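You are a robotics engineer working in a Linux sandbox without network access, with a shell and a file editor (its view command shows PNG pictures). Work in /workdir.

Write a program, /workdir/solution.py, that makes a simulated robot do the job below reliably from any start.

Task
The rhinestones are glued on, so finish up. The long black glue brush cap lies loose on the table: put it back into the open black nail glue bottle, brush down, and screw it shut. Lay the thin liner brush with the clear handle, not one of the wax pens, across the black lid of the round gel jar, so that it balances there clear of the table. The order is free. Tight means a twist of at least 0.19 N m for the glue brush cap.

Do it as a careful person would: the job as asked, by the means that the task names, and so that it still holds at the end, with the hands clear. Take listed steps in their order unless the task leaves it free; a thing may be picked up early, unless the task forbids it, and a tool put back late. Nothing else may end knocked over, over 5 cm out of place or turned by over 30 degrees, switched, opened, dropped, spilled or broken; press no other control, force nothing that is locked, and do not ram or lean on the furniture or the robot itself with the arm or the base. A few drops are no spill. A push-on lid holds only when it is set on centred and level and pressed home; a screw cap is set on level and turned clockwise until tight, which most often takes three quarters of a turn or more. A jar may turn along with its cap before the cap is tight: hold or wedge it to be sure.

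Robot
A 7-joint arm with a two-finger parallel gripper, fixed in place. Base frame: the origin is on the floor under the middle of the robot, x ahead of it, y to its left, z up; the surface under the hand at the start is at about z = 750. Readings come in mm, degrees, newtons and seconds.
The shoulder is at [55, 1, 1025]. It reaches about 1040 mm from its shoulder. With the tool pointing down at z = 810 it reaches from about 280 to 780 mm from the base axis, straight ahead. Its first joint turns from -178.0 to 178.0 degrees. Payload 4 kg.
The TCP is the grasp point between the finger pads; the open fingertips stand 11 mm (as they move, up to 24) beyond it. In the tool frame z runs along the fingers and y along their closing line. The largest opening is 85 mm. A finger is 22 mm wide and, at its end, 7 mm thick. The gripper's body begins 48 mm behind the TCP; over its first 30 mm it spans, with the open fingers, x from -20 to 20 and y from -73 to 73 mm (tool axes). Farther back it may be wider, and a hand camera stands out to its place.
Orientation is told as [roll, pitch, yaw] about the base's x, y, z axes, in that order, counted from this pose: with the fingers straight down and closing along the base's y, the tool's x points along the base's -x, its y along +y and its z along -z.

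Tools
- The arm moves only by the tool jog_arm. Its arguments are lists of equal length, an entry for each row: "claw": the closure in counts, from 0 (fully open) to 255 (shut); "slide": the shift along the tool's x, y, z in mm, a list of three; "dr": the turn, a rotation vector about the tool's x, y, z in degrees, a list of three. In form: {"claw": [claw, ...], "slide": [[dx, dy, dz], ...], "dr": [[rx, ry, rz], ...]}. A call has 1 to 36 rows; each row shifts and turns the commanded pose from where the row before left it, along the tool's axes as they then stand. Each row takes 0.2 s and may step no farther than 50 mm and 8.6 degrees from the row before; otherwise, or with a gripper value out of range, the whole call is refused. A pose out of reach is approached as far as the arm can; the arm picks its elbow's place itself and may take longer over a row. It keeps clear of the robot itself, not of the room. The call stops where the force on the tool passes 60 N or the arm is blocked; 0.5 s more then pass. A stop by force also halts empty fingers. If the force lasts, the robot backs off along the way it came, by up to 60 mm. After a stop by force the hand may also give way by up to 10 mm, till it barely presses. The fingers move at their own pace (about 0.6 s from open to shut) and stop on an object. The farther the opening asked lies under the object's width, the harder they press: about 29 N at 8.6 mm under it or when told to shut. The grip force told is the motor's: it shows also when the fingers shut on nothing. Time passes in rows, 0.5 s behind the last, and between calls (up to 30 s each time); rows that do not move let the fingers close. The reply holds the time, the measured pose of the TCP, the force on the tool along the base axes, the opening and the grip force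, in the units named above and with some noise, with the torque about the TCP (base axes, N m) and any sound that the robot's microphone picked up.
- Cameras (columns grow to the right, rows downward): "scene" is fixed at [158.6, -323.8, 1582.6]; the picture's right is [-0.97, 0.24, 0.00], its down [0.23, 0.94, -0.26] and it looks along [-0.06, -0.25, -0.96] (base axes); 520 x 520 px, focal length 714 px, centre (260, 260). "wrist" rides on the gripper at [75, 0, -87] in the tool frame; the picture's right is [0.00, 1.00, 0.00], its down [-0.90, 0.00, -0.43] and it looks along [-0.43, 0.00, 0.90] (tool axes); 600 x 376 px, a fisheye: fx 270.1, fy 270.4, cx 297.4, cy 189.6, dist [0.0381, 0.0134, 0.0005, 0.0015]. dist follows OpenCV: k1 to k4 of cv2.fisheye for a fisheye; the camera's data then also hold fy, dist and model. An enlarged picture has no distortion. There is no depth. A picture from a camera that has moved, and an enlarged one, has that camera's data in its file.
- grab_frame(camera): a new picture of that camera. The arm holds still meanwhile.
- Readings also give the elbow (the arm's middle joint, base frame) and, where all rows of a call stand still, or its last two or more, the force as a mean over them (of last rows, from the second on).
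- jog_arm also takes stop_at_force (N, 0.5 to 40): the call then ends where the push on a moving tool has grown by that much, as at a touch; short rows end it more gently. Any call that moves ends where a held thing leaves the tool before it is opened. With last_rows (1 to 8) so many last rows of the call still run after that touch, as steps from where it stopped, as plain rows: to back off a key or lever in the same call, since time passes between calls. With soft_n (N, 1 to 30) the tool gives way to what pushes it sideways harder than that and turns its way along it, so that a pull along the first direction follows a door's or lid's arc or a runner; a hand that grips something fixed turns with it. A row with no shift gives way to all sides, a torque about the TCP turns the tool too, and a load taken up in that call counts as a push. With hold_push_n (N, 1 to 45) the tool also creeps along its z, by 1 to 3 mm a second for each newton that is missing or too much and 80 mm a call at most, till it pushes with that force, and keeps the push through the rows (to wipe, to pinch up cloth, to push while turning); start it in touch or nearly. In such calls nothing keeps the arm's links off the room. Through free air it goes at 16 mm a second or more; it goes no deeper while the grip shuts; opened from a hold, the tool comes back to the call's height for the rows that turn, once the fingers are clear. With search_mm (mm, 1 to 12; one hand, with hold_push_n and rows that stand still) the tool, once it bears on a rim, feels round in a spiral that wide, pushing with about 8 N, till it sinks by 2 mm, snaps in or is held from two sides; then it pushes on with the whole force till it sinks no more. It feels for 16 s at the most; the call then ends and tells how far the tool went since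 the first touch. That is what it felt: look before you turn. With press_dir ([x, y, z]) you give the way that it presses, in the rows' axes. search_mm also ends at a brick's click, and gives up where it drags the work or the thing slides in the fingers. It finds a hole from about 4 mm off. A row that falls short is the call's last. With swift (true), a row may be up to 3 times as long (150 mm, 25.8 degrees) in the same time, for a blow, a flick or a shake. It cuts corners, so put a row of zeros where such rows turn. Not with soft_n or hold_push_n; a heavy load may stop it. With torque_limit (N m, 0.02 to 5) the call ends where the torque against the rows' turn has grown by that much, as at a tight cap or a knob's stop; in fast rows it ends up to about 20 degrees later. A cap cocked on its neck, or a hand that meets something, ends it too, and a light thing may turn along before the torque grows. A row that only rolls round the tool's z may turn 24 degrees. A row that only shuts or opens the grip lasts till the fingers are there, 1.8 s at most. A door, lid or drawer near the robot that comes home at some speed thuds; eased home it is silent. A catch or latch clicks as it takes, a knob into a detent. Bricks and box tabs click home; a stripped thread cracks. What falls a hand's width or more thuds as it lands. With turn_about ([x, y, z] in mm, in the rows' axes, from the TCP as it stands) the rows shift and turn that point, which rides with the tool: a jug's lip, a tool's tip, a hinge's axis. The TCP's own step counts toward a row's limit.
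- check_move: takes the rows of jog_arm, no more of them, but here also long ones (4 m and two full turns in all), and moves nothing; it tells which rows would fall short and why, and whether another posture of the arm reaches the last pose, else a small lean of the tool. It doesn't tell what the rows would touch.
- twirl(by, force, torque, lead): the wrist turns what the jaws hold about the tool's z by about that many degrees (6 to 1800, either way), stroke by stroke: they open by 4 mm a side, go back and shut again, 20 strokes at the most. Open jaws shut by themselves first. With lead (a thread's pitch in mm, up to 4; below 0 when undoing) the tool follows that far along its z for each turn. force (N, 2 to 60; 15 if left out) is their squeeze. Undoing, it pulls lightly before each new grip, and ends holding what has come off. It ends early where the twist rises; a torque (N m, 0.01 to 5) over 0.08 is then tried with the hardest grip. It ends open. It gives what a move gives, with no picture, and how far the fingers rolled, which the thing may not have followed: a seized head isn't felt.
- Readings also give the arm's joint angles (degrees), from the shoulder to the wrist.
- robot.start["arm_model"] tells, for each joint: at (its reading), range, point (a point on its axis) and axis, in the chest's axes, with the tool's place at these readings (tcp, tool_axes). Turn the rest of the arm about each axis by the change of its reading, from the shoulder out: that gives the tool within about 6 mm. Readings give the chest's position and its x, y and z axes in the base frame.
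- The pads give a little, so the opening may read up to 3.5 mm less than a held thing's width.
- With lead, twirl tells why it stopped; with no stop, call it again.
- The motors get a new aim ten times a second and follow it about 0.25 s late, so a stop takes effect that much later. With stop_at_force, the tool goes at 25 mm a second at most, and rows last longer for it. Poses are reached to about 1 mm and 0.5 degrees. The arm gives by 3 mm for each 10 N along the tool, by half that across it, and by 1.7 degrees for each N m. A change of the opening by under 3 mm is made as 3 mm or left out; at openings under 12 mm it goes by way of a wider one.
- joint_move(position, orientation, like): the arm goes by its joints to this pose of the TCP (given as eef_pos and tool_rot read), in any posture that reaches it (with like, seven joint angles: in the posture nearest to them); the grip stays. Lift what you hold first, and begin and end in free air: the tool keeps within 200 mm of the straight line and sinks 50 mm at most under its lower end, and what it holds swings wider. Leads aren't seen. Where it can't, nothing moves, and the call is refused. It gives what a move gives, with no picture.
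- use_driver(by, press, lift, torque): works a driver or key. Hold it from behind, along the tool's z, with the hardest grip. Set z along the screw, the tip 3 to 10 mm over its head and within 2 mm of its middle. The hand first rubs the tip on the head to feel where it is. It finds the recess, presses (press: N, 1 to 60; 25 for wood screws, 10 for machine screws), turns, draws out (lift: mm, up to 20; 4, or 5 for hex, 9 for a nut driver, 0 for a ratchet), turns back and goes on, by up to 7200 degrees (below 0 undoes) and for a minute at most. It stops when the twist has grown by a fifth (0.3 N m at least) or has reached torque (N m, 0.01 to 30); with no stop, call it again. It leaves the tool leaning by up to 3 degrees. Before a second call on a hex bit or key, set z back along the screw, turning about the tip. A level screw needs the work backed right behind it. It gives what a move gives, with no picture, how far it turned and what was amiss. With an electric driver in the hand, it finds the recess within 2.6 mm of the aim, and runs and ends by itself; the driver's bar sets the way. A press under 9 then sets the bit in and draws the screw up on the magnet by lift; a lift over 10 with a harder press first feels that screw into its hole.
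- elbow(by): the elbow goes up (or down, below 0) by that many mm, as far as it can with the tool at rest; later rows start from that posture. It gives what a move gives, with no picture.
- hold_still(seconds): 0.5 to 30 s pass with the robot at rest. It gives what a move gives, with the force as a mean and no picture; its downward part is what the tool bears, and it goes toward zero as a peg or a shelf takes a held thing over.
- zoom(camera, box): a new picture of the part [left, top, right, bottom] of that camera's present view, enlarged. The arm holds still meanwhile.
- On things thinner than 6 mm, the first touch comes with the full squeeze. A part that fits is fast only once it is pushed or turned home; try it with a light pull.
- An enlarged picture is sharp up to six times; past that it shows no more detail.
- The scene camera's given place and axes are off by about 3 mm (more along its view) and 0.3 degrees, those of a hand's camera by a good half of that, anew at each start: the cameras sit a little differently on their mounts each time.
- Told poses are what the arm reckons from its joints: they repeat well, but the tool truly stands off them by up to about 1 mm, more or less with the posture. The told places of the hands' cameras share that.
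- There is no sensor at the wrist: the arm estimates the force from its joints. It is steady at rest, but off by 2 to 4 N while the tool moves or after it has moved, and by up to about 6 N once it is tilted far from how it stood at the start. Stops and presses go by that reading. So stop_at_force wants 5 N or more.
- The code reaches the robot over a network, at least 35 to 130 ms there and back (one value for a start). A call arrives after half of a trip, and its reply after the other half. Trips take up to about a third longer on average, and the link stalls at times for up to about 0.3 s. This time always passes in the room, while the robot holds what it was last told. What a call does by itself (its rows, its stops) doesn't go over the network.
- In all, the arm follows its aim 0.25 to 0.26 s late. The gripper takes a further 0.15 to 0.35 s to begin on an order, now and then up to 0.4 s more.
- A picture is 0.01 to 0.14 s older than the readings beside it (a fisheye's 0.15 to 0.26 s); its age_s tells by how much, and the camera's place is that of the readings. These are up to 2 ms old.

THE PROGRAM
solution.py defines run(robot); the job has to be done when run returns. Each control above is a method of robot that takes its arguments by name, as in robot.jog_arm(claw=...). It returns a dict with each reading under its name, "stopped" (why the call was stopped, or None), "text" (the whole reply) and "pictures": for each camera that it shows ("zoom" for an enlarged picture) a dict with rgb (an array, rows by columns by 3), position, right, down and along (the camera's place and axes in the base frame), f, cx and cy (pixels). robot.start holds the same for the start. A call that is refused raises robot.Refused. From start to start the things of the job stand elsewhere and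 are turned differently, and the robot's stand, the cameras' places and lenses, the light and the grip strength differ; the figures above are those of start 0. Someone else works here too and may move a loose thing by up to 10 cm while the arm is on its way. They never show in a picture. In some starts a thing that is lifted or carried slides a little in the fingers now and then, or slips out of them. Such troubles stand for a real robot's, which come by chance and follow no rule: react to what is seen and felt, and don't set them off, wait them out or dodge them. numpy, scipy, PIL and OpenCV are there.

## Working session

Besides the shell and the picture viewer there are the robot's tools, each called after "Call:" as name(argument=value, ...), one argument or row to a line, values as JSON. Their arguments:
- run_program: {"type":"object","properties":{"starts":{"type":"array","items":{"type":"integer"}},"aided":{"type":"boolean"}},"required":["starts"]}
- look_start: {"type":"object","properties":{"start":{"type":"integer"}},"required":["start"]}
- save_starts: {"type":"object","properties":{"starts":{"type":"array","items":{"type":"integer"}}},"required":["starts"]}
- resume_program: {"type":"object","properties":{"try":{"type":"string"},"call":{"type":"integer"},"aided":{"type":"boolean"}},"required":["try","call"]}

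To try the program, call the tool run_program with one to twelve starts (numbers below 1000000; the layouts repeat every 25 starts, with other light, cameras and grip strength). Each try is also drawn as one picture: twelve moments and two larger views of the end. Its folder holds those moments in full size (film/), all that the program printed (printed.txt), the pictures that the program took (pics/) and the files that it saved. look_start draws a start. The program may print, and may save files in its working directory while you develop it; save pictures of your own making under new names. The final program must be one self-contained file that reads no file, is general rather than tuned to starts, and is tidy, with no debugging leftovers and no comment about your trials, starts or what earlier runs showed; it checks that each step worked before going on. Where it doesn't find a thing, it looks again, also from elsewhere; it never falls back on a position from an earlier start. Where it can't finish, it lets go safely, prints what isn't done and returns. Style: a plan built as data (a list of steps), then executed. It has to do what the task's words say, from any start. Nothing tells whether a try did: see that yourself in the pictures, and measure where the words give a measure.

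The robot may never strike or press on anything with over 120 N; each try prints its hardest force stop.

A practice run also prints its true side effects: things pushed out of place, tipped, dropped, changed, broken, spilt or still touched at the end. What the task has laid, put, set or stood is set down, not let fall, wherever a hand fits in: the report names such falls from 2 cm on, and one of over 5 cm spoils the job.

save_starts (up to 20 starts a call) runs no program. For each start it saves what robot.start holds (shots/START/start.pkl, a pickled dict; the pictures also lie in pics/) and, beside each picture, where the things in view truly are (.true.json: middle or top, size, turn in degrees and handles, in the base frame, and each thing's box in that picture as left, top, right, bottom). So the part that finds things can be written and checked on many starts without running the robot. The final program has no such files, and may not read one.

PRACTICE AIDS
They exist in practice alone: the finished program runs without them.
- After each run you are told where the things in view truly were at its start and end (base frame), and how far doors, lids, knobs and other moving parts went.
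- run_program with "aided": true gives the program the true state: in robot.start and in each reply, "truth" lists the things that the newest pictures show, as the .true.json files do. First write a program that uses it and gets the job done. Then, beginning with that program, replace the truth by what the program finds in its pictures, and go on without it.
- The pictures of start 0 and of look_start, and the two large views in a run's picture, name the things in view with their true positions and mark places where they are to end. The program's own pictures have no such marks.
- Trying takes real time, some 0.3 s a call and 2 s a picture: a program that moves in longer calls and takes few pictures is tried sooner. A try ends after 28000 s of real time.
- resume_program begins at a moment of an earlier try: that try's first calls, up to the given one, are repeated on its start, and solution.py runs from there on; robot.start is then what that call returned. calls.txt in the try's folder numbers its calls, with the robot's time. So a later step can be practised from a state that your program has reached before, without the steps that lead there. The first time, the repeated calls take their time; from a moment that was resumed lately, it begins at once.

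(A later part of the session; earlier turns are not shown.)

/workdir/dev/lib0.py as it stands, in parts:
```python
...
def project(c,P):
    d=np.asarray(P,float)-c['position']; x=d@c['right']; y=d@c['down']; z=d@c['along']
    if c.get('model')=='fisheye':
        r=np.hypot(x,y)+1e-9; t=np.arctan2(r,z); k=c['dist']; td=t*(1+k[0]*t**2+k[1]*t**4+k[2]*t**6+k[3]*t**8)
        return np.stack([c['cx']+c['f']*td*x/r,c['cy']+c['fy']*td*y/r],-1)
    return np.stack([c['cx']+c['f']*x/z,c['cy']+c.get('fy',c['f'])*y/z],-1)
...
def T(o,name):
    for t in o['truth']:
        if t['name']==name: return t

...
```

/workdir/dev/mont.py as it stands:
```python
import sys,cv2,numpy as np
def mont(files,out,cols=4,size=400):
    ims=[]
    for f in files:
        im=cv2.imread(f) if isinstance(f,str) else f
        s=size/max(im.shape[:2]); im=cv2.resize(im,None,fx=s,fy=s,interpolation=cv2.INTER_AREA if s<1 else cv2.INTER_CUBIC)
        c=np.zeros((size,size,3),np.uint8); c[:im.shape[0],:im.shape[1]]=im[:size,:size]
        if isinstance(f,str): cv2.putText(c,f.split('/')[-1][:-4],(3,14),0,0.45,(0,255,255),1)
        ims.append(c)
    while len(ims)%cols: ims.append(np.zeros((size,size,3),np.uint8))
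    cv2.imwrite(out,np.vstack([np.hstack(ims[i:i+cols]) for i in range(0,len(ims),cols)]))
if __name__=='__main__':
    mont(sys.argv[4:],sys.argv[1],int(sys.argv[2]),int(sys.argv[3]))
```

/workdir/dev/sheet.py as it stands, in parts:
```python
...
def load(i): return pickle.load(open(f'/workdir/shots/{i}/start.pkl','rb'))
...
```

```bash
cd /workdir; cat > dev/data.py <<'E'
import sys,glob; sys.path.insert(0,'/workdir/dev')
import pickle, numpy as np, cv2
RUNS=sorted(glob.glob('/workdir/runs/02[01]_start*/data.pkl'))
def get(i):
    D=pickle.load(open(RUNS[i],'rb')); D['id']=RUNS[i].split('/')[-2][9:]
    for s in D['shots']:
        if s['tag']!='tile':
            s['cam']['told']=s['cam']['position']; s['cam']['position']=s['p']+s['R']@[75,0,-86.8]
    D['by']=lambda tag:[s['cam'] for s in D['shots'] if s['tag']==tag]
    D['xy']=lambda n:np.array(D['truth'][n]['centre'][:2])
    return D
E
cat > dev/p1.py <<'E'
from data import *
from lib0 import project
from mont import mont
def flat(cams,c,half,res):
    n=int(2*half/res); g=(np.arange(n)-n/2)*res
    P=np.stack([*np.meshgrid(c[0]+g,c[1]-g),np.full((n,n),750.)],-1)
    out=np.zeros((n,n,3),np.uint8); seen=np.zeros((n,n),bool)
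    for cam in cams:
        uv=project(cam,P).astype(np.float32); h,w=cam['rgb'].shape[:2]
        ok=(uv[...,0]>1)&(uv[...,0]<w-2)&(uv[...,1]>1)&(uv[...,1]<h-2)&((P-cam['position'])@cam['along']>0)
        im=cv2.remap(cam['rgb'],uv[...,0],uv[...,1],cv2.INTER_LINEAR); out[ok]=im[ok]; seen|=ok
    return out,seen
ims=[]
for i in (0,1,2,3,5,7):
    D=get(i); c=(D['xy']('gel jar lid')+D['xy']('glue brush cap'))/2
    for cams in (D['by']('tile'),D['by']('wtile')):
        im,seen=flat(cams,c,380,1.0)
        f=np.log(cv2.GaussianBlur(im.astype(np.float32),(0,0),1)+6); u=f[...,0]-f[...,1]; v=f[...,1]-f[...,2]
        m=seen&(f[...,1]>np.log(50)); w=u+v; m&=w>np.percentile(w[m],85)-0.25
        u0,v0=np.median(u[m]),np.median(v[m]); print(D['id'],round(u0,2),round(v0,2),np.median(im[m],0))
        ims+=[im[...,::-1],cv2.applyColorMap(np.clip((v/v0)*170,0,255).astype(np.uint8),cv2.COLORMAP_JET)]
mont(ims,'dev/m.png',6,330)
E
python3 dev/p1.py
```

```text
40 0.32 0.35 [167. 118.  81.]
40 0.34 0.34 [147. 102.  69.]
41 0.29 0.35 [144. 106.  72.]
41 0.14 0.25 [113.  95.  71.]
42 0.29 0.3 [153. 112.  81.]
42 0.29 0.3 [143. 104.  75.]
43 0.29 0.32 [140. 103.  73.]
43 0.31 0.3 [136.  97.  69.]
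45 0.28 0.34 [173. 131.  92.]
45 0.3 0.37 [128.  92.  60.]
48 0.38 0.37 [132.  87.  58.]
48 0.31 0.31 [153. 108.  75.]
```

View /workdir/dev/m.png

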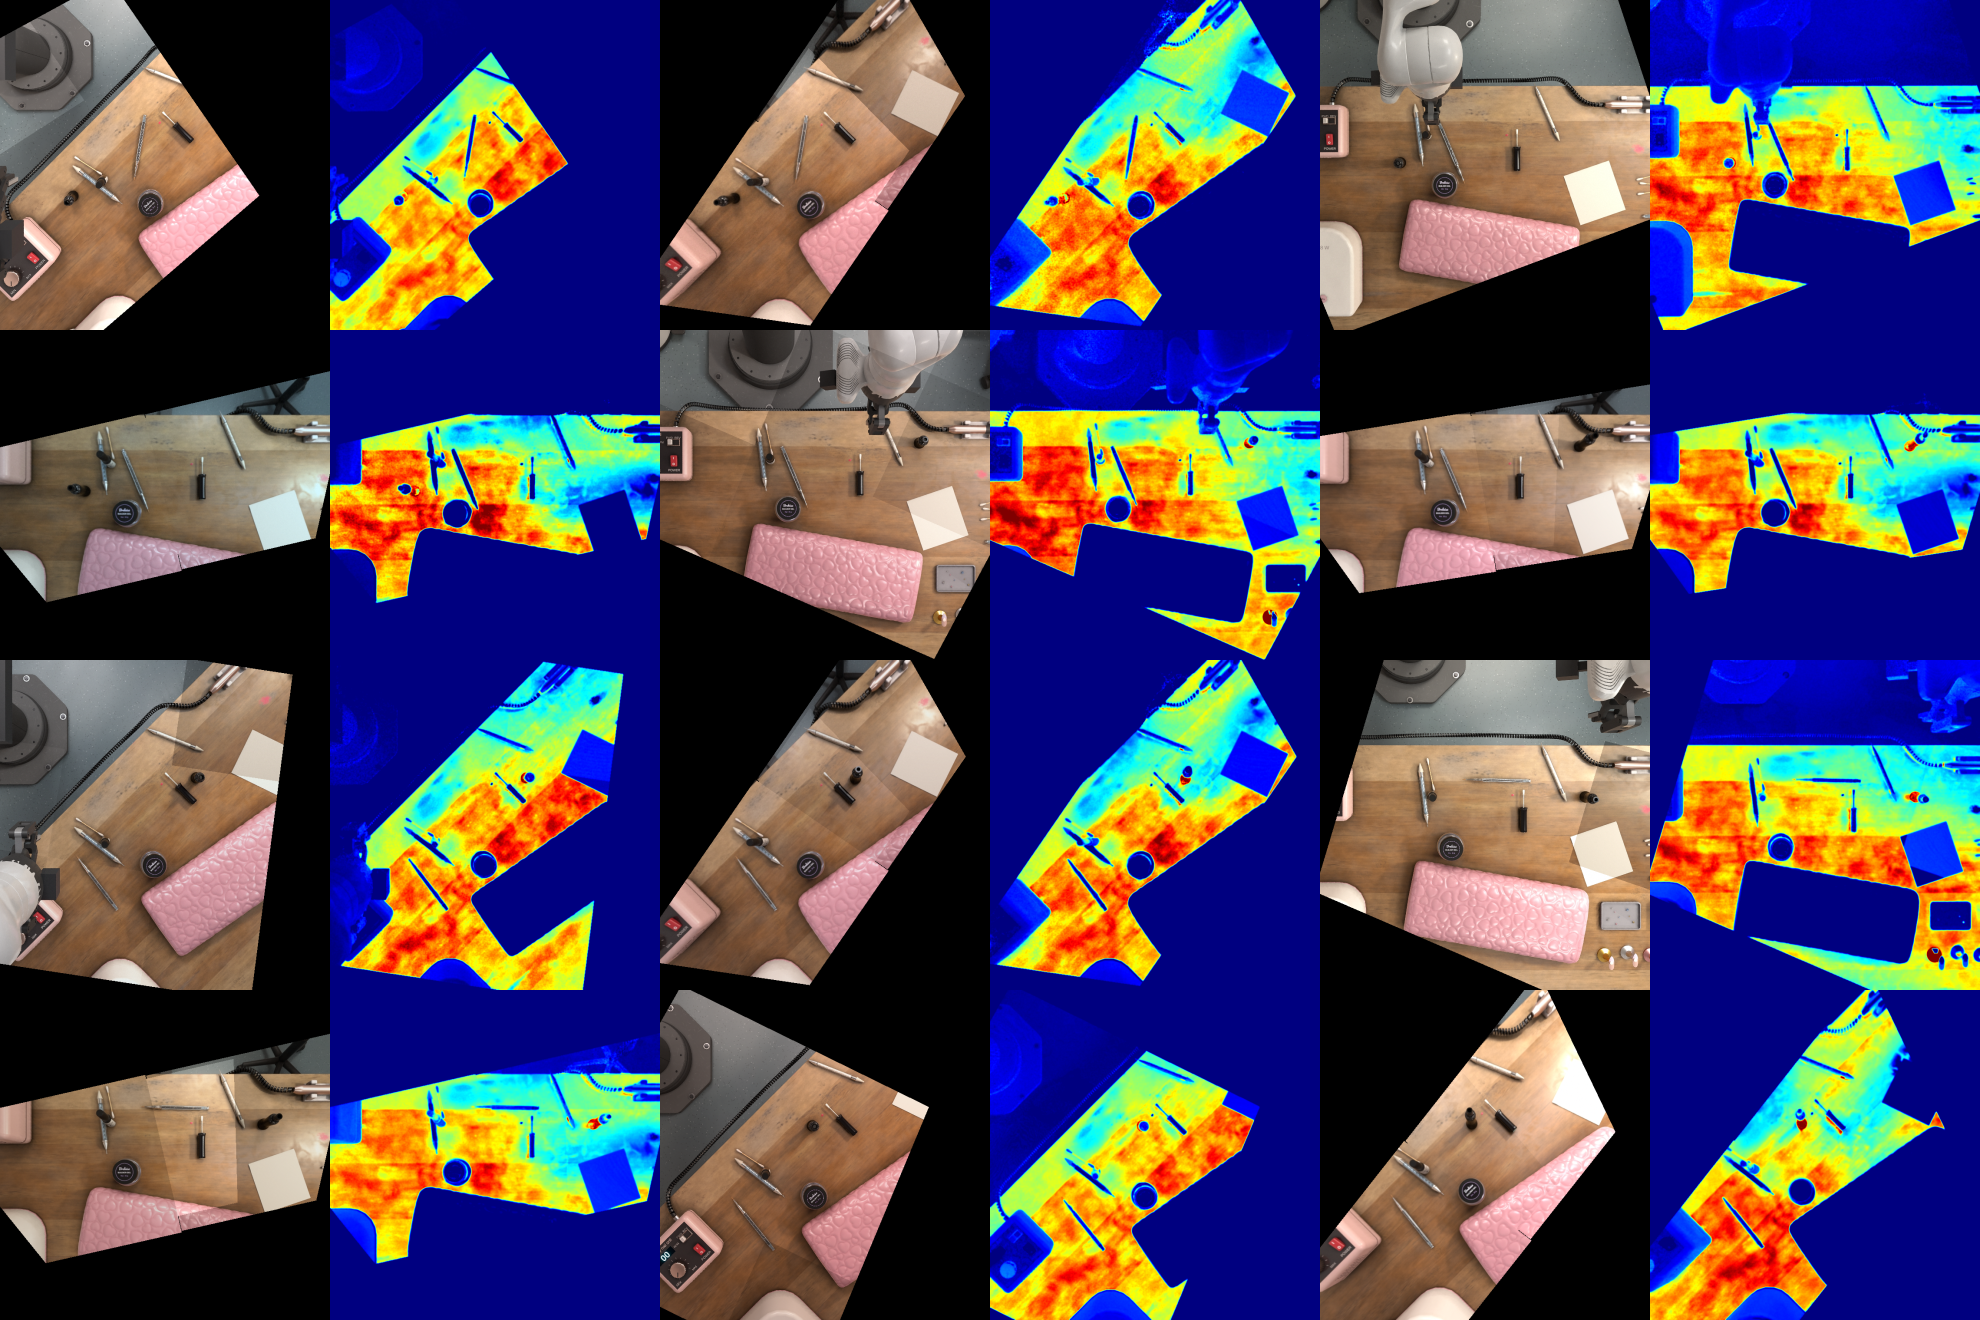

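```bash
cd /workdir; cat > dev/p2.py <<'E'
from data import *
from lib0 import project
def strip(cams,c,yaw,res=0.4,z=755):
    a=np.array([np.cos(np.radians(yaw)),np.sin(np.radians(yaw)),0]); b=np.array([-a[1],a[0],0])
    X,Y=np.meshgrid(np.arange(-95,95,res),np.arange(-13,13,res)); P=np.r_[c,z]+X[...,None]*a+Y[...,None]*b
    best=None
    for cam in cams:
        uv=project(cam,P).astype(np.float32); h,w=cam['rgb'].shape[:2]
        ok=((uv[...,0]>1)&(uv[...,0]<w-2)&(uv[...,1]>1)&(uv[...,1]<h-2)).mean()
        if best is None or ok>best[0]: best=(ok,cv2.remap(cam['rgb'],uv[...,0],uv[...,1],cv2.INTER_LINEAR))
    return best[1][...,::-1]
rows=[]
for i in range(len(RUNS)):
    D=get(i); T=D['truth']; r=[]
    for n,tag in(('liner brush','liner'),('liner brush','wtile'),('blue wax pen','wtile'),('pearl wax pen','wtile')):
        t=T.get(n,T['liner brush']); r.append(strip(D['by'](tag),t['centre'][:2],t['yaw']))
    rows.append(np.hstack(r))
cv2.imwrite('dev/m.png',np.vstack(rows))
E
python3 dev/p2.py
```

```text
(no output)
```

View /workdir/dev/m.png

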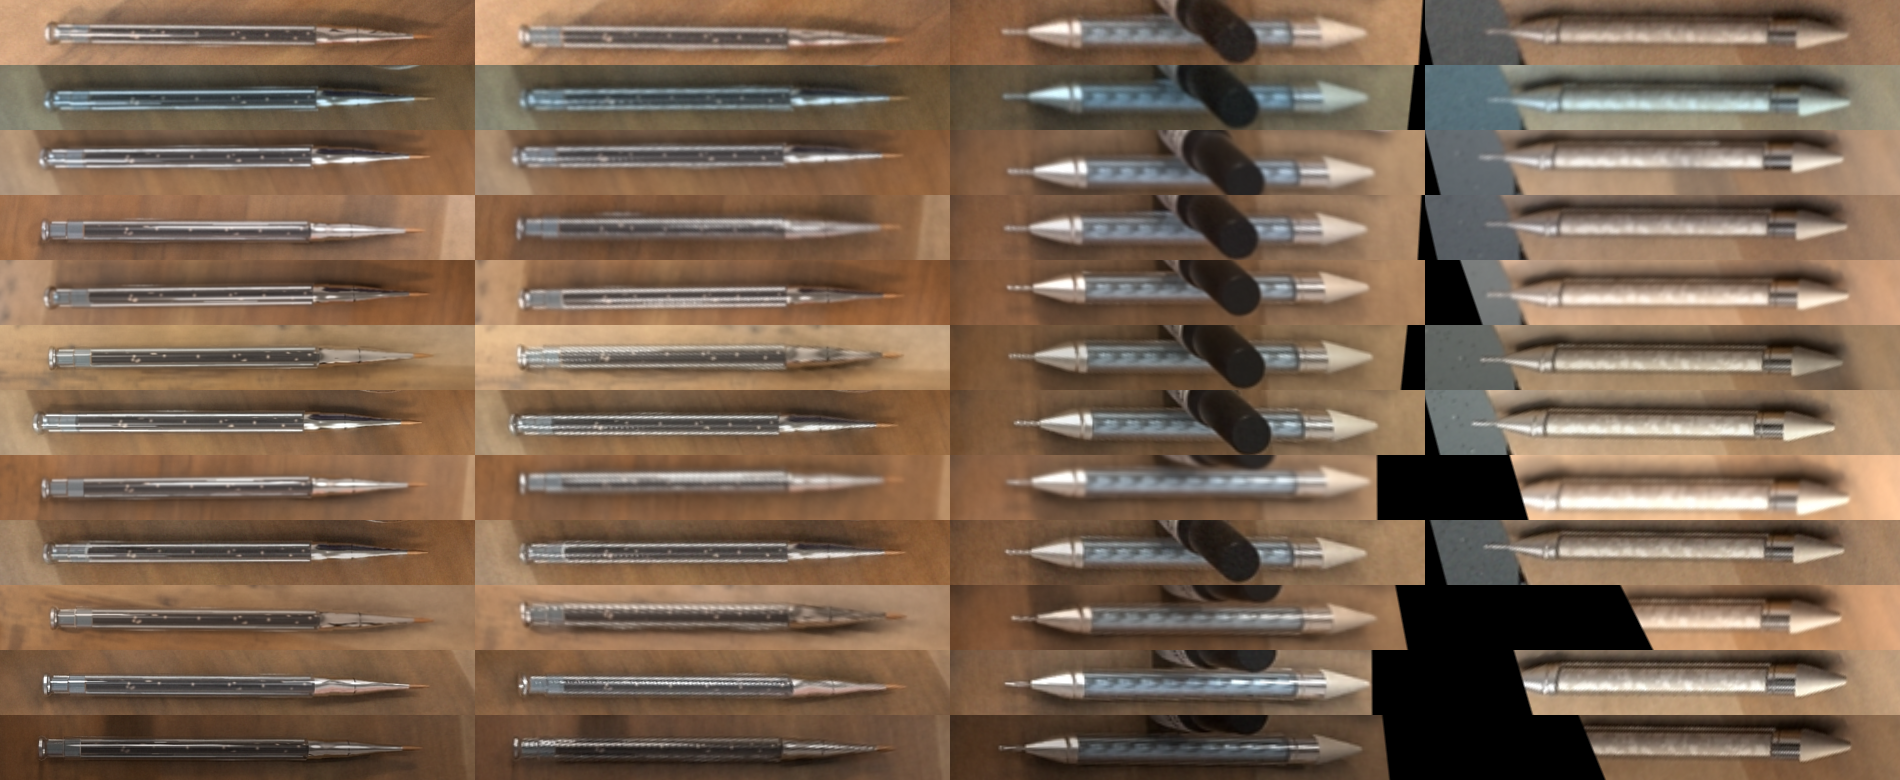

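```bash
cd /workdir; for r in 006 007 008 009; do echo $r $(ls runs/${r}_start0/pics | grep zoom.png | tr '\n' ' '); done; python3 - <<'E'
import json,glob
for f in sorted(glob.glob('runs/00[6-9]_start0/pics/*zoom.json')):
    c=json.load(open(f))
    if c['position'][2]<1200: print(f,c['position'],c['along'],c['f'])
E
```

```text
006 007_zoom.png 010_zoom.png 014_zoom.png
007 012_zoom.png 013_zoom.png
008 015_zoom.png 016_zoom.png 018_zoom.png 021_zoom.png 023_zoom.png 025_zoom.png 027_zoom.png 029_zoom.png 032_zoom.png 036_zoom.png 041_zoom.png
009 025_zoom.png 027_zoom.png 031_zoom.png 033_zoom.png 038_zoom.png 043_zoom.png
runs/006_start0/pics/007_zoom.json [280.1, -694.9, 841.4] [-0.0073, 0.6497, -0.7601] 597.8
runs/006_start0/pics/010_zoom.json [280.0, -694.9, 841.3] [-0.0072, 0.6497, -0.7601] 597.8
runs/006_start0/pics/014_zoom.json [279.1, -692.2, 979.3] [-0.0025, 0.6445, -0.7646] 597.8
runs/008_start0/pics/015_zoom.json [195.7, -487.4, 988.5] [0.3789, -0.6574, -0.6513] 1139.4
runs/008_start0/pics/029_zoom.json [195.2, -486.4, 942.9] [0.3802, -0.6638, -0.6442] 1248.2
runs/008_start0/pics/036_zoom.json [172.0, -446.0, 956.9] [0.3758, -0.6568, -0.6537] 1082.4
runs/008_start0/pics/041_zoom.json [161.3, -560.9, 1006.6] [0.4314, 0.0089, -0.9021] 1579.6
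runs/009_start0/pics/038_zoom.json [164.8, -447.4, 947.9] [0.3795, -0.6567, -0.6518] 1091.4
runs/009_start0/pics/043_zoom.json [162.1, -560.3, 1003.1] [0.4202, 0.0091, -0.9074] 1583.5
```

```bash
cd /workdir; python3 dev/mont.py dev/m.png 3 600 runs/006_start0/pics/007_zoom.png runs/006_start0/pics/014_zoom.png runs/008_start0/pics/015_zoom.png runs/008_start0/pics/029_zoom.png runs/009_start0/pics/038_zoom.png runs/009_start0/pics/043_zoom.png
```

```text
(no output)
```

View /workdir/dev/m.png

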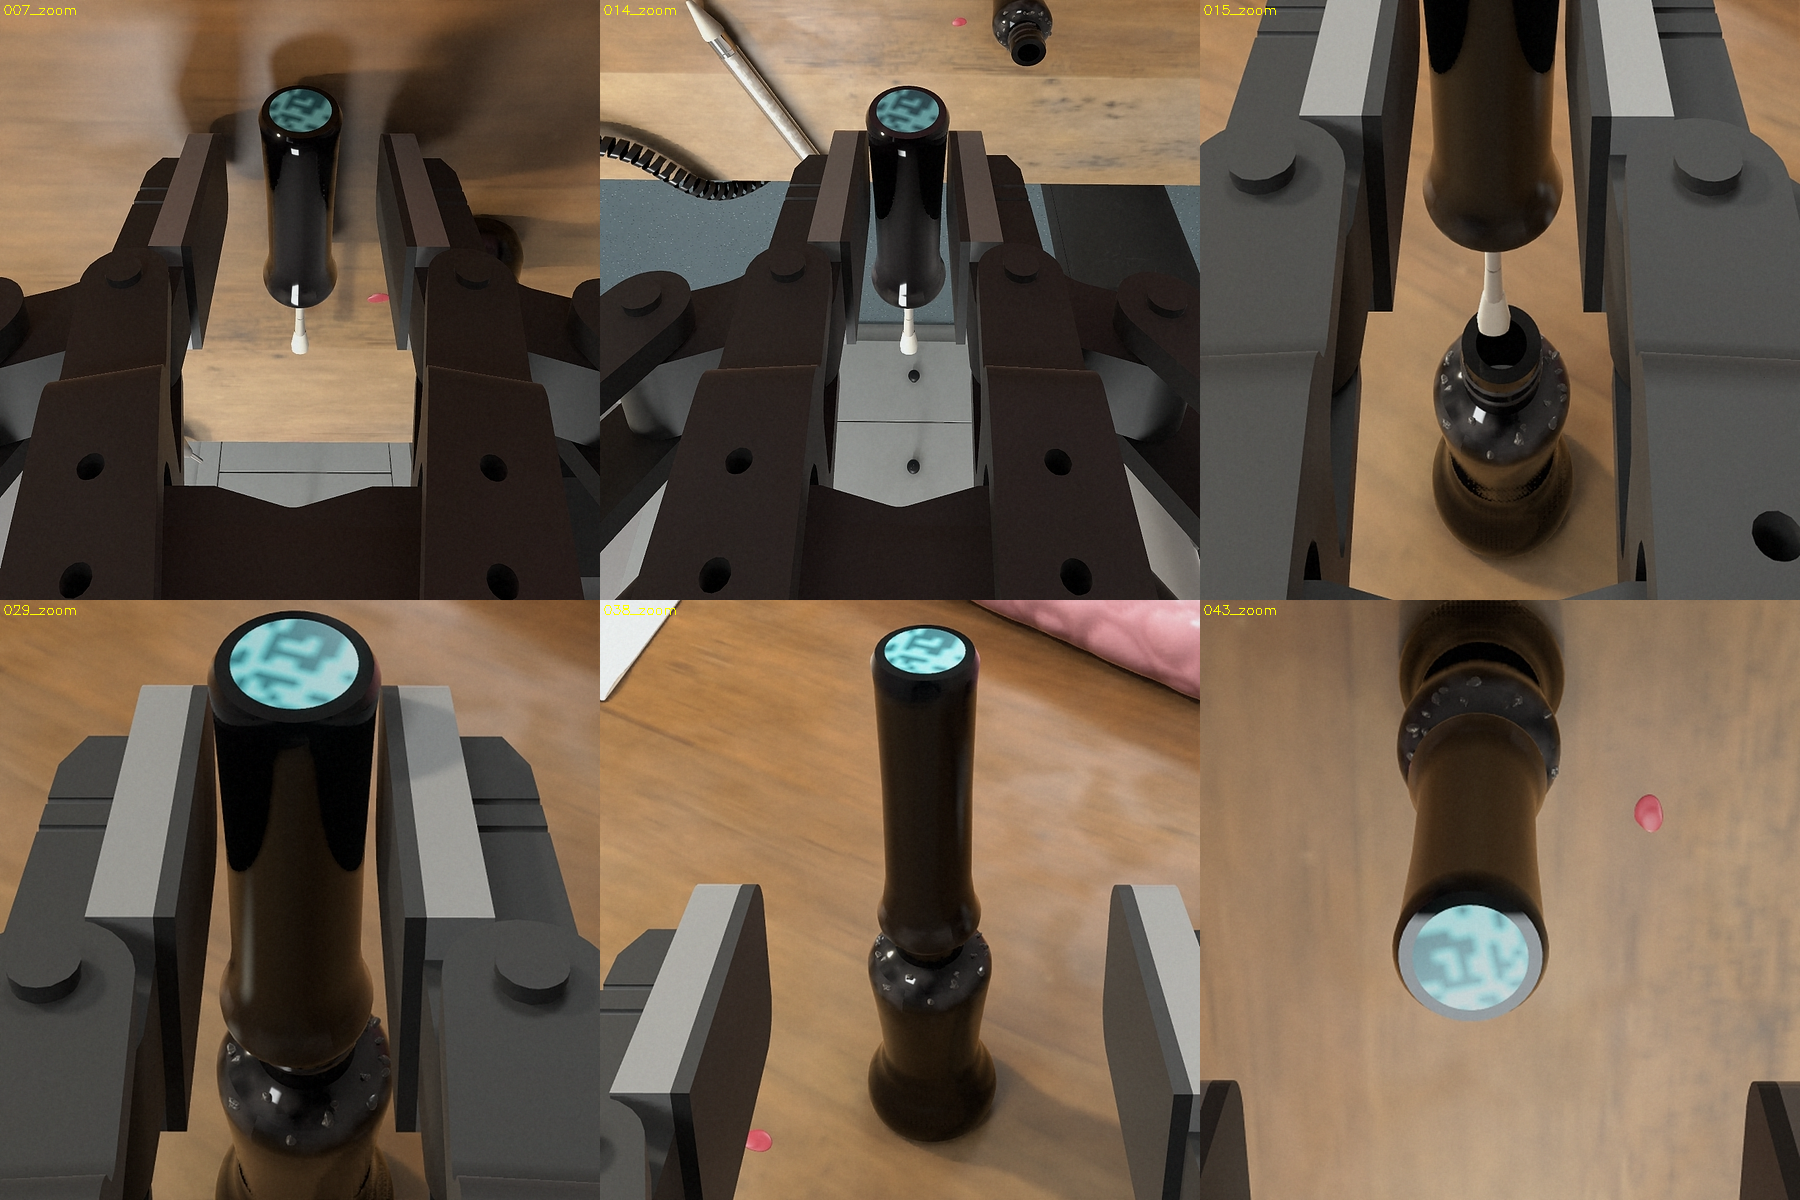

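```bash
cd /workdir; cat > dev/p3.py <<'E'
from data import *
from lib0 import project
import json
def strip(cam,c,yaw,res=0.06,z=759):
    a=np.array([np.cos(np.radians(yaw)),np.sin(np.radians(yaw)),0]); b=np.array([-a[1],a[0],0])
    X,Y=np.meshgrid(np.arange(-54,54,res),np.arange(-13,13,res)); P=np.r_[c,z]+X[...,None]*a+Y[...,None]*b
    uv=project(cam,P).astype(np.float32)
    im=cv2.remap(cam['rgb'],uv[...,0],uv[...,1],cv2.INTER_CUBIC)[...,::-1].copy()
    im=cv2.convertScaleAbs(im,alpha=1.4)
    for x in range(-50,55,5):
        u=int((x+54)/res); cv2.line(im,(u,0),(u,im.shape[0]),(200,200,0),1); cv2.putText(im,str(x),(u+2,12),0,0.45,(255,255,255))
    for y in range(-10,11,2):
        v=int((y+13)/res); cv2.line(im,(0,v),(im.shape[1],v),(0,200,200) if y==0 else (120,120,0),1)
    return im
rows=[]
for i in (0,2):
    D=get(i); t=D['truth']['glue brush cap']; rows.append(strip(D['by']('cap')[0],t['centre'][:2],t['yaw']+90)); print(D['by']('cap')[0]['position']-t['centre'])
def pic(f):
    c={k:np.array(v) if isinstance(v,list) else v for k,v in json.load(open(f+'.json')).items()}; c['rgb']=cv2.imread(f+'.png')[...,::-1].copy(); return c
cv2.imwrite('dev/m.png',np.vstack(rows))
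E
python3 dev/p3.py
```

```text
[ 35.45498666 -28.61161683 227.59947118]
[  1.8 -43.3 227.7]
```

View /workdir/dev/m.png

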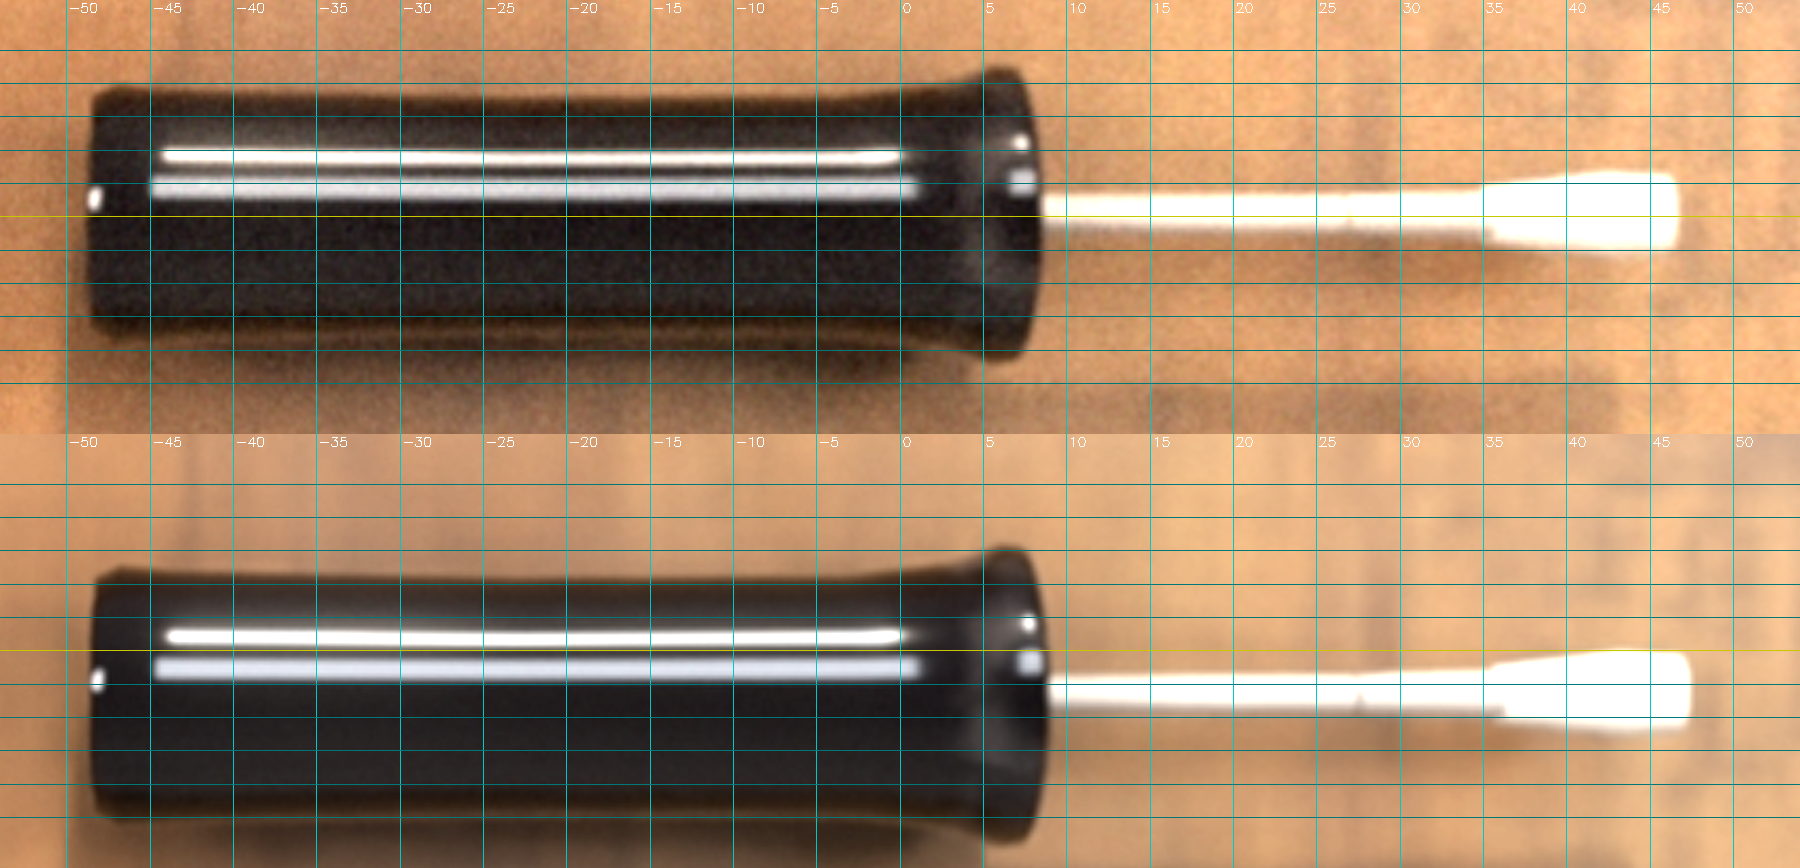

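```bash
mkdir -p /workdir/dev/src; cd /workdir; cat > dev/src/a_head.py <<'E'
"""Screw the brush cap onto the nail glue bottle and lay the liner brush across the gel jar.

The job is the list PLAN near the end of this file. Lengths are in mm, angles in degrees.
"""
from collections import namedtuple

import cv2
import numpy as np
from scipy import ndimage
from scipy.spatial.transform import Rotation

TABLE = 750.0
UP = np.array([0.0, 0.0, 1.0])

# The things of the job as turned shapes: (distance along the axis, radius).
BOTTLE = [(0, 12.0), (2, 13.4), (6, 13.3), (14, 10.5), (22, 9.7), (32, 10.7), (38, 11.5),
          (42, 10.3), (45, 6.3), (57, 6.3)]
HANDLE = [(0, 7.0), (1.5, 7.6), (10, 7.3), (25, 7.1), (45, 7.25), (51, 7.7), (54.3, 8.9),
          (55.5, 8.7)]
BRUSH = [(55.5, 1.1), (76, 1.1), (84, 1.4), (91, 2.4), (95, 2.2)]
STICKER = [(0, 6.25), (0.01, 6.25)]
LINER = [(-77, 4.3), (31, 4.1), (32, 3.5), (70, 0.8)]
JAR = [(0, 29), (30, 29), (32, 25.5), (45, 25.5)]
LID_RING = 17.0         # radius of the ring printed on the jar's lid
CAP_RADIUS = 9.0
LINER_RADIUS = 4.5

Sighting = namedtuple("Sighting", "at heading score")


# ---------------------------------------------------------------- geometry

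def unit(v):
    return np.asarray(v, float) / np.linalg.norm(v)


def level(angle):
    """The level unit vector with this bearing."""
    return np.array([np.cos(np.radians(angle)), np.sin(np.radians(angle)), 0.0])


def bearing(v):
    return np.degrees(np.arctan2(v[1], v[0]))


def wrap(angle):
    return (np.asarray(angle) + 180) % 360 - 180


def turn(vector):
    return Rotation.from_rotvec(np.asarray(vector, float), degrees=True).as_matrix()


def turn_between(a, b):
    """The rotation vector, in the axes of orientation a, that leads to orientation b."""
    return Rotation.from_matrix(a.T @ b).as_rotvec(degrees=True)


def at_height(point, z):
    return np.array([point[0], point[1], z], float)


def apart(a, b):
    """Level distance."""
    return np.hypot(a[0] - b[0], a[1] - b[1])


E
cat > dev/src/b_vision.py <<'E'
# ---------------------------------------------------------------- pictures

def project(cam, points):
    d = np.asarray(points, float) - cam["position"]
    x, y, z = d @ cam["right"], d @ cam["down"], d @ cam["along"]
    if cam.get("model") == "fisheye":
        r = np.hypot(x, y) + 1e-9
        t = np.arctan2(r, z)
        scale = t * np.polyval([*cam["dist"][::-1], 1], t * t) / r
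    else:
        scale = 1 / np.maximum(z, 1e-3)
    return np.stack([cam["cx"] + cam["f"] * scale * x,
                     cam["cy"] + cam.get("fy", cam["f"]) * scale * y], -1)


def rays(cam, pixels):
    """Directions through pixels of an undistorted picture, of unit length along its view."""
    xy = (np.asarray(pixels, float) - [cam["cx"], cam["cy"]]) / cam["f"]
    return cam["along"] + xy[..., :1] * cam["right"] + xy[..., 1:] * cam["down"]


def inside(cam, pixels):
    height, width = cam["rgb"].shape[:2]
    return ((pixels >= 0) & (pixels <= [width - 1, height - 1])).all(-1)


def sample(image, pixels):
    return cv2.remap(image, pixels.astype(np.float32), None, cv2.INTER_LINEAR,
                     borderMode=cv2.BORDER_REPLICATE)


def channels(rgb):
    """Brightness, redness and yellowness as logarithms: exposure and cast only shift them."""
    r, g, b = np.moveaxis(np.log(rgb.astype(np.float32) + 8), -1, 0)
    return (r + g + b) / 3, r - g, g - b


def disc(radius):
    size = 2 * max(1, round(radius)) + 1
    return cv2.getStructuringElement(cv2.MORPH_ELLIPSE, (size, size))


def silhouette(cam, size, base, axis, profile):
    """The mask of a turned shape in a picture of this size."""
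    side = unit(np.cross(axis, [0.36, 0.48, 0.8]))
    t = np.linspace(0, 2 * np.pi, 64, endpoint=False)[:, None]
    circle = np.cos(t) * side + np.sin(t) * np.cross(axis, side)
    rings = [project(cam, base + s * axis + r * circle) for s, r in profile]
    mask = np.zeros(size[:2], np.uint8)
    for pair in zip(rings, rings[1:]):
        hull = cv2.convexHull(np.round(np.clip(np.vstack(pair), -1e4, 1e4) * 16).astype(np.int32))
        cv2.fillConvexPoly(mask, hull, 1, shift=4)
    return mask


class Flat:
    """A picture laid onto a level plane, as if it were taken straight from above."""

    def __init__(self, cam, centre, half, step):
        self.centre, self.step, self.middle = centre, step, int(half / step)
        eye = cam["position"]
        self.cam = dict(position=eye, right=level(0), down=level(-90), along=-UP,
                        f=(eye[2] - centre[2]) / step,
                        cx=self.middle + (eye[0] - centre[0]) / step,
                        cy=self.middle - (eye[1] - centre[1]) / step)
        rows, columns = np.indices((2 * self.middle + 1,) * 2)
        self.points = centre + step * np.stack(
            [columns - self.middle, self.middle - rows, 0 * rows], -1)
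        pixels = project(cam, self.points)
        self.seen = inside(cam, pixels)
        blur = 0.4 * step * cam["f"] / np.linalg.norm(centre - eye)
        rgb = cv2.GaussianBlur(cam["rgb"].astype(np.float32), (0, 0), blur)
        self.light, _, self.yellow = channels(sample(rgb, pixels))
        self.black = cv2.morphologyEx(np.clip((self.around(self.light) - self.light - 0.3) / 0.6, 0, 1),
                                      cv2.MORPH_CLOSE, disc(1.5 / step))

    def around(self, channel):
        """The channel with all that is small taken out."""
        every = max(1, round(5 / self.step))
        coarse = ndimage.median_filter(channel[::every, ::every], 17, mode="mirror")
        return cv2.resize(coarse, channel.shape)

    def stencil(self, base, axis, profile):
        """The mask of a shape at the centre, four times finer and then reduced."""
        reach = int(90 / self.step)
        fine = dict(self.cam, f=4 * self.cam["f"],
                    cx=4 * (self.cam["cx"] - self.middle + reach) + 1.5,
                    cy=4 * (self.cam["cy"] - self.middle + reach) + 1.5)
        size = 2 * reach + 1
        mask = silhouette(fine, (4 * size,) * 2, base, axis, profile)
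        return cv2.resize(mask.astype(np.float32), (size, size), interpolation=cv2.INTER_AREA)

    def match(self, channel, stencil, rim, faint):
        """Normalised correlation with a stencil and a rim around it; faint contrast counts less."""
        window = cv2.dilate((stencil > 0.2).astype(np.uint8), disc(rim / self.step))
        left, top, width, height = cv2.boundingRect(window)
        middle = len(window) // 2
        part = np.s_[min(top, middle):max(top + height, middle + 1),
                     min(left, middle):max(left + width, middle + 1)]
        anchor = (middle - part[1].start, middle - part[0].start)
        window = window[part].astype(np.float32) / window.sum()
        model = stencil[part] - (stencil[part] * window).sum()
        model /= np.sqrt((model ** 2 * window).sum())
        channel = channel - channel.mean()
        product, mean, square = (cv2.filter2D(image, -1, kernel, anchor=anchor) for image, kernel in
                                 ((channel, model * window), (channel, window), (channel ** 2, window)))
        return product / np.sqrt(np.maximum(square - mean ** 2, 0) + faint ** 2)


def like_bottle(flat, _):
    return flat.match(flat.black, flat.stencil(flat.centre - 30 * UP, UP, BOTTLE), 4, 0.1)


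def like_cap(flat, heading):
    top = flat.centre - 30 * heading
    handle = flat.match(flat.black, flat.stencil(top, heading, HANDLE), 4, 0.1)
    brush = flat.match(flat.light - 2 * flat.yellow, flat.stencil(top, heading, BRUSH), 2.5, 0.1)
    return np.sqrt(np.maximum(handle, 0) * np.maximum(brush, 0))


def like_liner(flat, heading):
    return flat.match(-flat.yellow, flat.stencil(flat.centre, heading, LINER), 4, 0.02)


def like_jar(flat, _):
    def circle(radius):
        return flat.stencil(flat.centre, UP, [(0, radius), (0.01, radius)])

    lid = flat.match(-flat.yellow, flat.stencil(flat.centre - 45 * UP, UP, JAR), 6, 0.02)
    width = max(0.4, flat.step / 2)
    ring = flat.match(flat.light, circle(LID_RING + width) - circle(LID_RING - width), 1.5, 0.03)
    return np.sqrt(np.maximum(lid, 0) * np.maximum(ring, 0))


# For each thing: its matcher, the height of its centre, its reach from there,
# the step in which its heading is searched, and the match that makes sure of it.
Kind = namedtuple("Kind", "match height size heading_step sure")
KINDS = {"bottle": Kind(like_bottle, 30, 45, 360, 0.7),
         "cap": Kind(like_cap, CAP_RADIUS, 72, 6, 0.65),
         "liner": Kind(like_liner, LINER_RADIUS, 85, 4, 0.75),
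         "jar": Kind(like_jar, 45, 45, 360, 0.6)}


def sightings(cam, name, near, span, step, headings=None, count=1):
    """The best matches for a thing within span of a place, best first."""
    kind = KINDS[name]
    flat = Flat(cam, at_height(near, TABLE + kind.height), span + kind.size, step)
    best = np.full(flat.seen.shape, -1.0)
    angles = np.zeros(flat.seen.shape)
    for angle in np.arange(0, 360, kind.heading_step) if headings is None else headings:
        score = kind.match(flat, level(angle))
        angles[score > best] = angle
        best = np.maximum(best, score)
    best[~flat.seen | (np.abs(flat.points - flat.centre).max(-1) > span)] = -1
    found = []
    while len(found) < count and best.max() > -1:
        peak = np.unravel_index(best.argmax(), best.shape)
        found.append(Sighting(flat.points[peak], level(angles[peak]), best[peak]))
        best[np.linalg.norm(flat.points - flat.points[peak], axis=-1) < 0.6 * kind.size] = -1
    return found


def sharpen(cam, name, rough, span):
    """A closer match around an earlier sighting, or None if that is out of the picture."""
    found = sightings(cam, name, rough.at, span, 1.0)
    if not found:
        return None
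    swing = KINDS[name].heading_step % 360
    headings = bearing(found[0].heading) + np.arange(-swing, swing + 1)
    return (sightings(cam, name, found[0].at, 4, 0.4, headings) or found)[0]


E
cat > dev/t1.py <<'E'
from data import *
import time
exec(open('/workdir/dev/src/a_head.py').read()+open('/workdir/dev/src/b_vision.py').read())
NAMES=dict(bottle='nail glue bottle',cap='glue brush cap',liner='liner brush',jar='gel jar lid')
def true_at(D,n):
    t=D['truth'][NAMES[n]]; p=np.array(t['centre'],float)
    return p-17.5*level(t['yaw']+90) if n=='cap' else p
if __name__=='__main__':
  for i in range(len(RUNS)):
    D=get(i); c=np.r_[D['xy']('gel jar lid'),0]*.5+true_at(D,'cap')*.5
    for tag,cam in(('scene',D['start']['pictures']['scene']),('wide',D['by']('wide')[2])):
        out=[]
        for n in NAMES:
            t0=time.time(); f=sightings(cam,n,c,330,1.5,count=5)
            d=[apart(x.at,true_at(D,n)) for x in f]; k=int(np.argmin(d))
            out.append(f"{n} #{k} d{d[k]:.0f} s{f[k].score:.2f}/{max(x.score for j,x in enumerate(f) if j!=k):.2f} {time.time()-t0:.1f}s")
        print(D['id'],tag,' | '.join(out),flush=True)
E
python3 dev/t1.py
```

```text
40 scene bottle #1 d8 s0.55/0.64 0.2s | cap #0 d4 s0.69/0.46 3.7s | liner #0 d7 s0.92/0.76 3.3s | jar #0 d5 s0.70/0.20 0.2s
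40 wide bottle #0 d19 s0.79/0.67 0.2s | cap #0 d1 s0.61/0.40 3.8s | liner #0 d3 s0.84/0.71 3.4s | jar #0 d2 s0.58/0.20 0.2s
41 scene bottle #0 d8 s0.69/0.68 0.2s | cap #0 d11 s0.74/0.50 3.9s | liner #0 d12 s0.80/0.77 3.3s | jar #0 d12 s0.63/0.26 0.2s
41 wide bottle #0 d16 s0.80/0.66 0.2s | cap #0 d3 s0.65/0.40 3.7s | liner #0 d1 s0.83/0.72 3.3s | jar #0 d2 s0.55/0.22 0.2s
42 scene bottle #0 d10 s0.80/0.60 0.2s | cap #0 d11 s0.67/0.47 3.8s | liner #0 d9 s0.84/0.78 3.4s | jar #0 d9 s0.70/0.26 0.2s
42 wide bottle #0 d21 s0.69/0.64 0.2s | cap #0 d7 s0.64/0.43 3.9s | liner #0 d4 s0.84/0.74 3.5s | jar #0 d4 s0.55/0.23 0.2s
43 scene bottle #0 d2 s0.76/0.62 0.2s | cap #0 d2 s0.73/0.45 3.9s | liner #0 d2 s0.89/0.72 3.4s | jar #0 d2 s0.60/0.22 0.2s
43 wide bottle #0 d10 s0.75/0.66 0.2s | cap #0 d3 s0.61/0.40 3.8s | liner #0 d1 s0.82/0.65 3.4s | jar #0 d1 s0.63/0.21 0.2s
44 scene bottle #1 d2 s0.74/0.74 0.2s | cap #0 d5 s0.64/0.50 3.9s | liner #0 d2 s0.87/0.78 3.3s | jar #0 d2 s0.56/0.28 0.2s
44 wide bottle #0 d5 s0.66/0.63 0.2s | cap #0 d3 s0.66/0.42 3.8s | liner #0 d5 s0.84/0.73 3.3s | jar #0 d3 s0.62/0.24 0.2s
45 scene bottle #0 d6 s0.65/0.61 0.2s | cap #0 d6 s0.73/0.48 3.8s | liner #1 d8 s0.82/0.82 3.3s | jar #0 d6 s0.49/0.30 0.2s
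45 wide bottle #0 d17 s0.68/0.64 0.2s | cap #0 d3 s0.62/0.42 3.8s | liner #0 d3 s0.79/0.74 3.4s | jar #0 d1 s0.66/0.24 0.2s
46 scene bottle #0 d4 s0.83/0.72 0.2s | cap #0 d7 s0.66/0.54 3.8s | liner #0 d3 s0.87/0.80 3.2s | jar #0 d3 s0.68/0.24 0.2s
46 wide bottle #0 d3 s0.83/0.63 0.2s | cap #0 d4 s0.66/0.48 3.7s | liner #0 d4 s0.86/0.75 3.3s | jar #0 d2 s0.58/0.25 0.2s
48 scene bottle #0 d5 s0.78/0.62 0.2s | cap #0 d5 s0.74/0.48 3.7s | liner #0 d6 s0.91/0.74 3.3s | jar #0 d4 s0.57/0.23 0.2s
48 wide bottle #0 d7 s0.72/0.60 0.2s | cap #0 d2 s0.58/0.44 3.8s | liner #0 d3 s0.86/0.69 3.5s | jar #0 d3 s0.57/0.21 0.2s
49 scene bottle #1 d4 s0.69/0.71 0.2s | cap #0 d1 s0.69/0.46 3.8s | liner #0 d1 s0.87/0.79 3.2s | jar #0 d1 s0.69/0.26 0.2s
49 wide bottle #0 d12 s0.62/0.62 0.2s | cap #0 d4 s0.64/0.44 3.7s | liner #0 d1 s0.85/0.75 3.3s | jar #0 d1 s0.62/0.25 0.2s
52 scene bottle #1 d3 s0.78/0.79 0.2s | cap #0 d3 s0.62/0.48 3.8s | liner #0 d3 s0.88/0.79 3.3s | jar #0 d3 s0.63/0.24 0.2s
52 wide bottle #3 d4 s0.54/0.59 0.2s | cap #0 d5 s0.60/0.44 3.9s | liner #0 d1 s0.78/0.78 3.3s | jar #0 d1 s0.56/0.26 0.2s
55 scene bottle #0 d7 s0.74/0.57 0.2s | cap #0 d7 s0.73/0.49 3.8s | liner #0 d8 s0.91/0.78 3.3s | jar #0 d8 s0.57/0.23 0.2s
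55 wide bottle #0 d2 s0.79/0.62 0.2s | cap #0 d3 s0.57/0.52 3.9s | liner #0 d1 s0.92/0.72 3.4s | jar #0 d2 s0.59/0.23 0.2s
57 scene bottle #0 d2 s0.87/0.61 0.2s | cap #0 d4 s0.74/0.52 3.8s | liner #0 d2 s0.86/0.81 3.4s | jar #0 d3 s0.71/0.26 0.2s
57 wide bottle #0 d4 s0.69/0.60 0.2s | cap #0 d5 s0.58/0.44 3.8s | liner #0 d3 s0.85/0.77 3.3s | jar #0 d4 s0.53/0.26 0.2s
```

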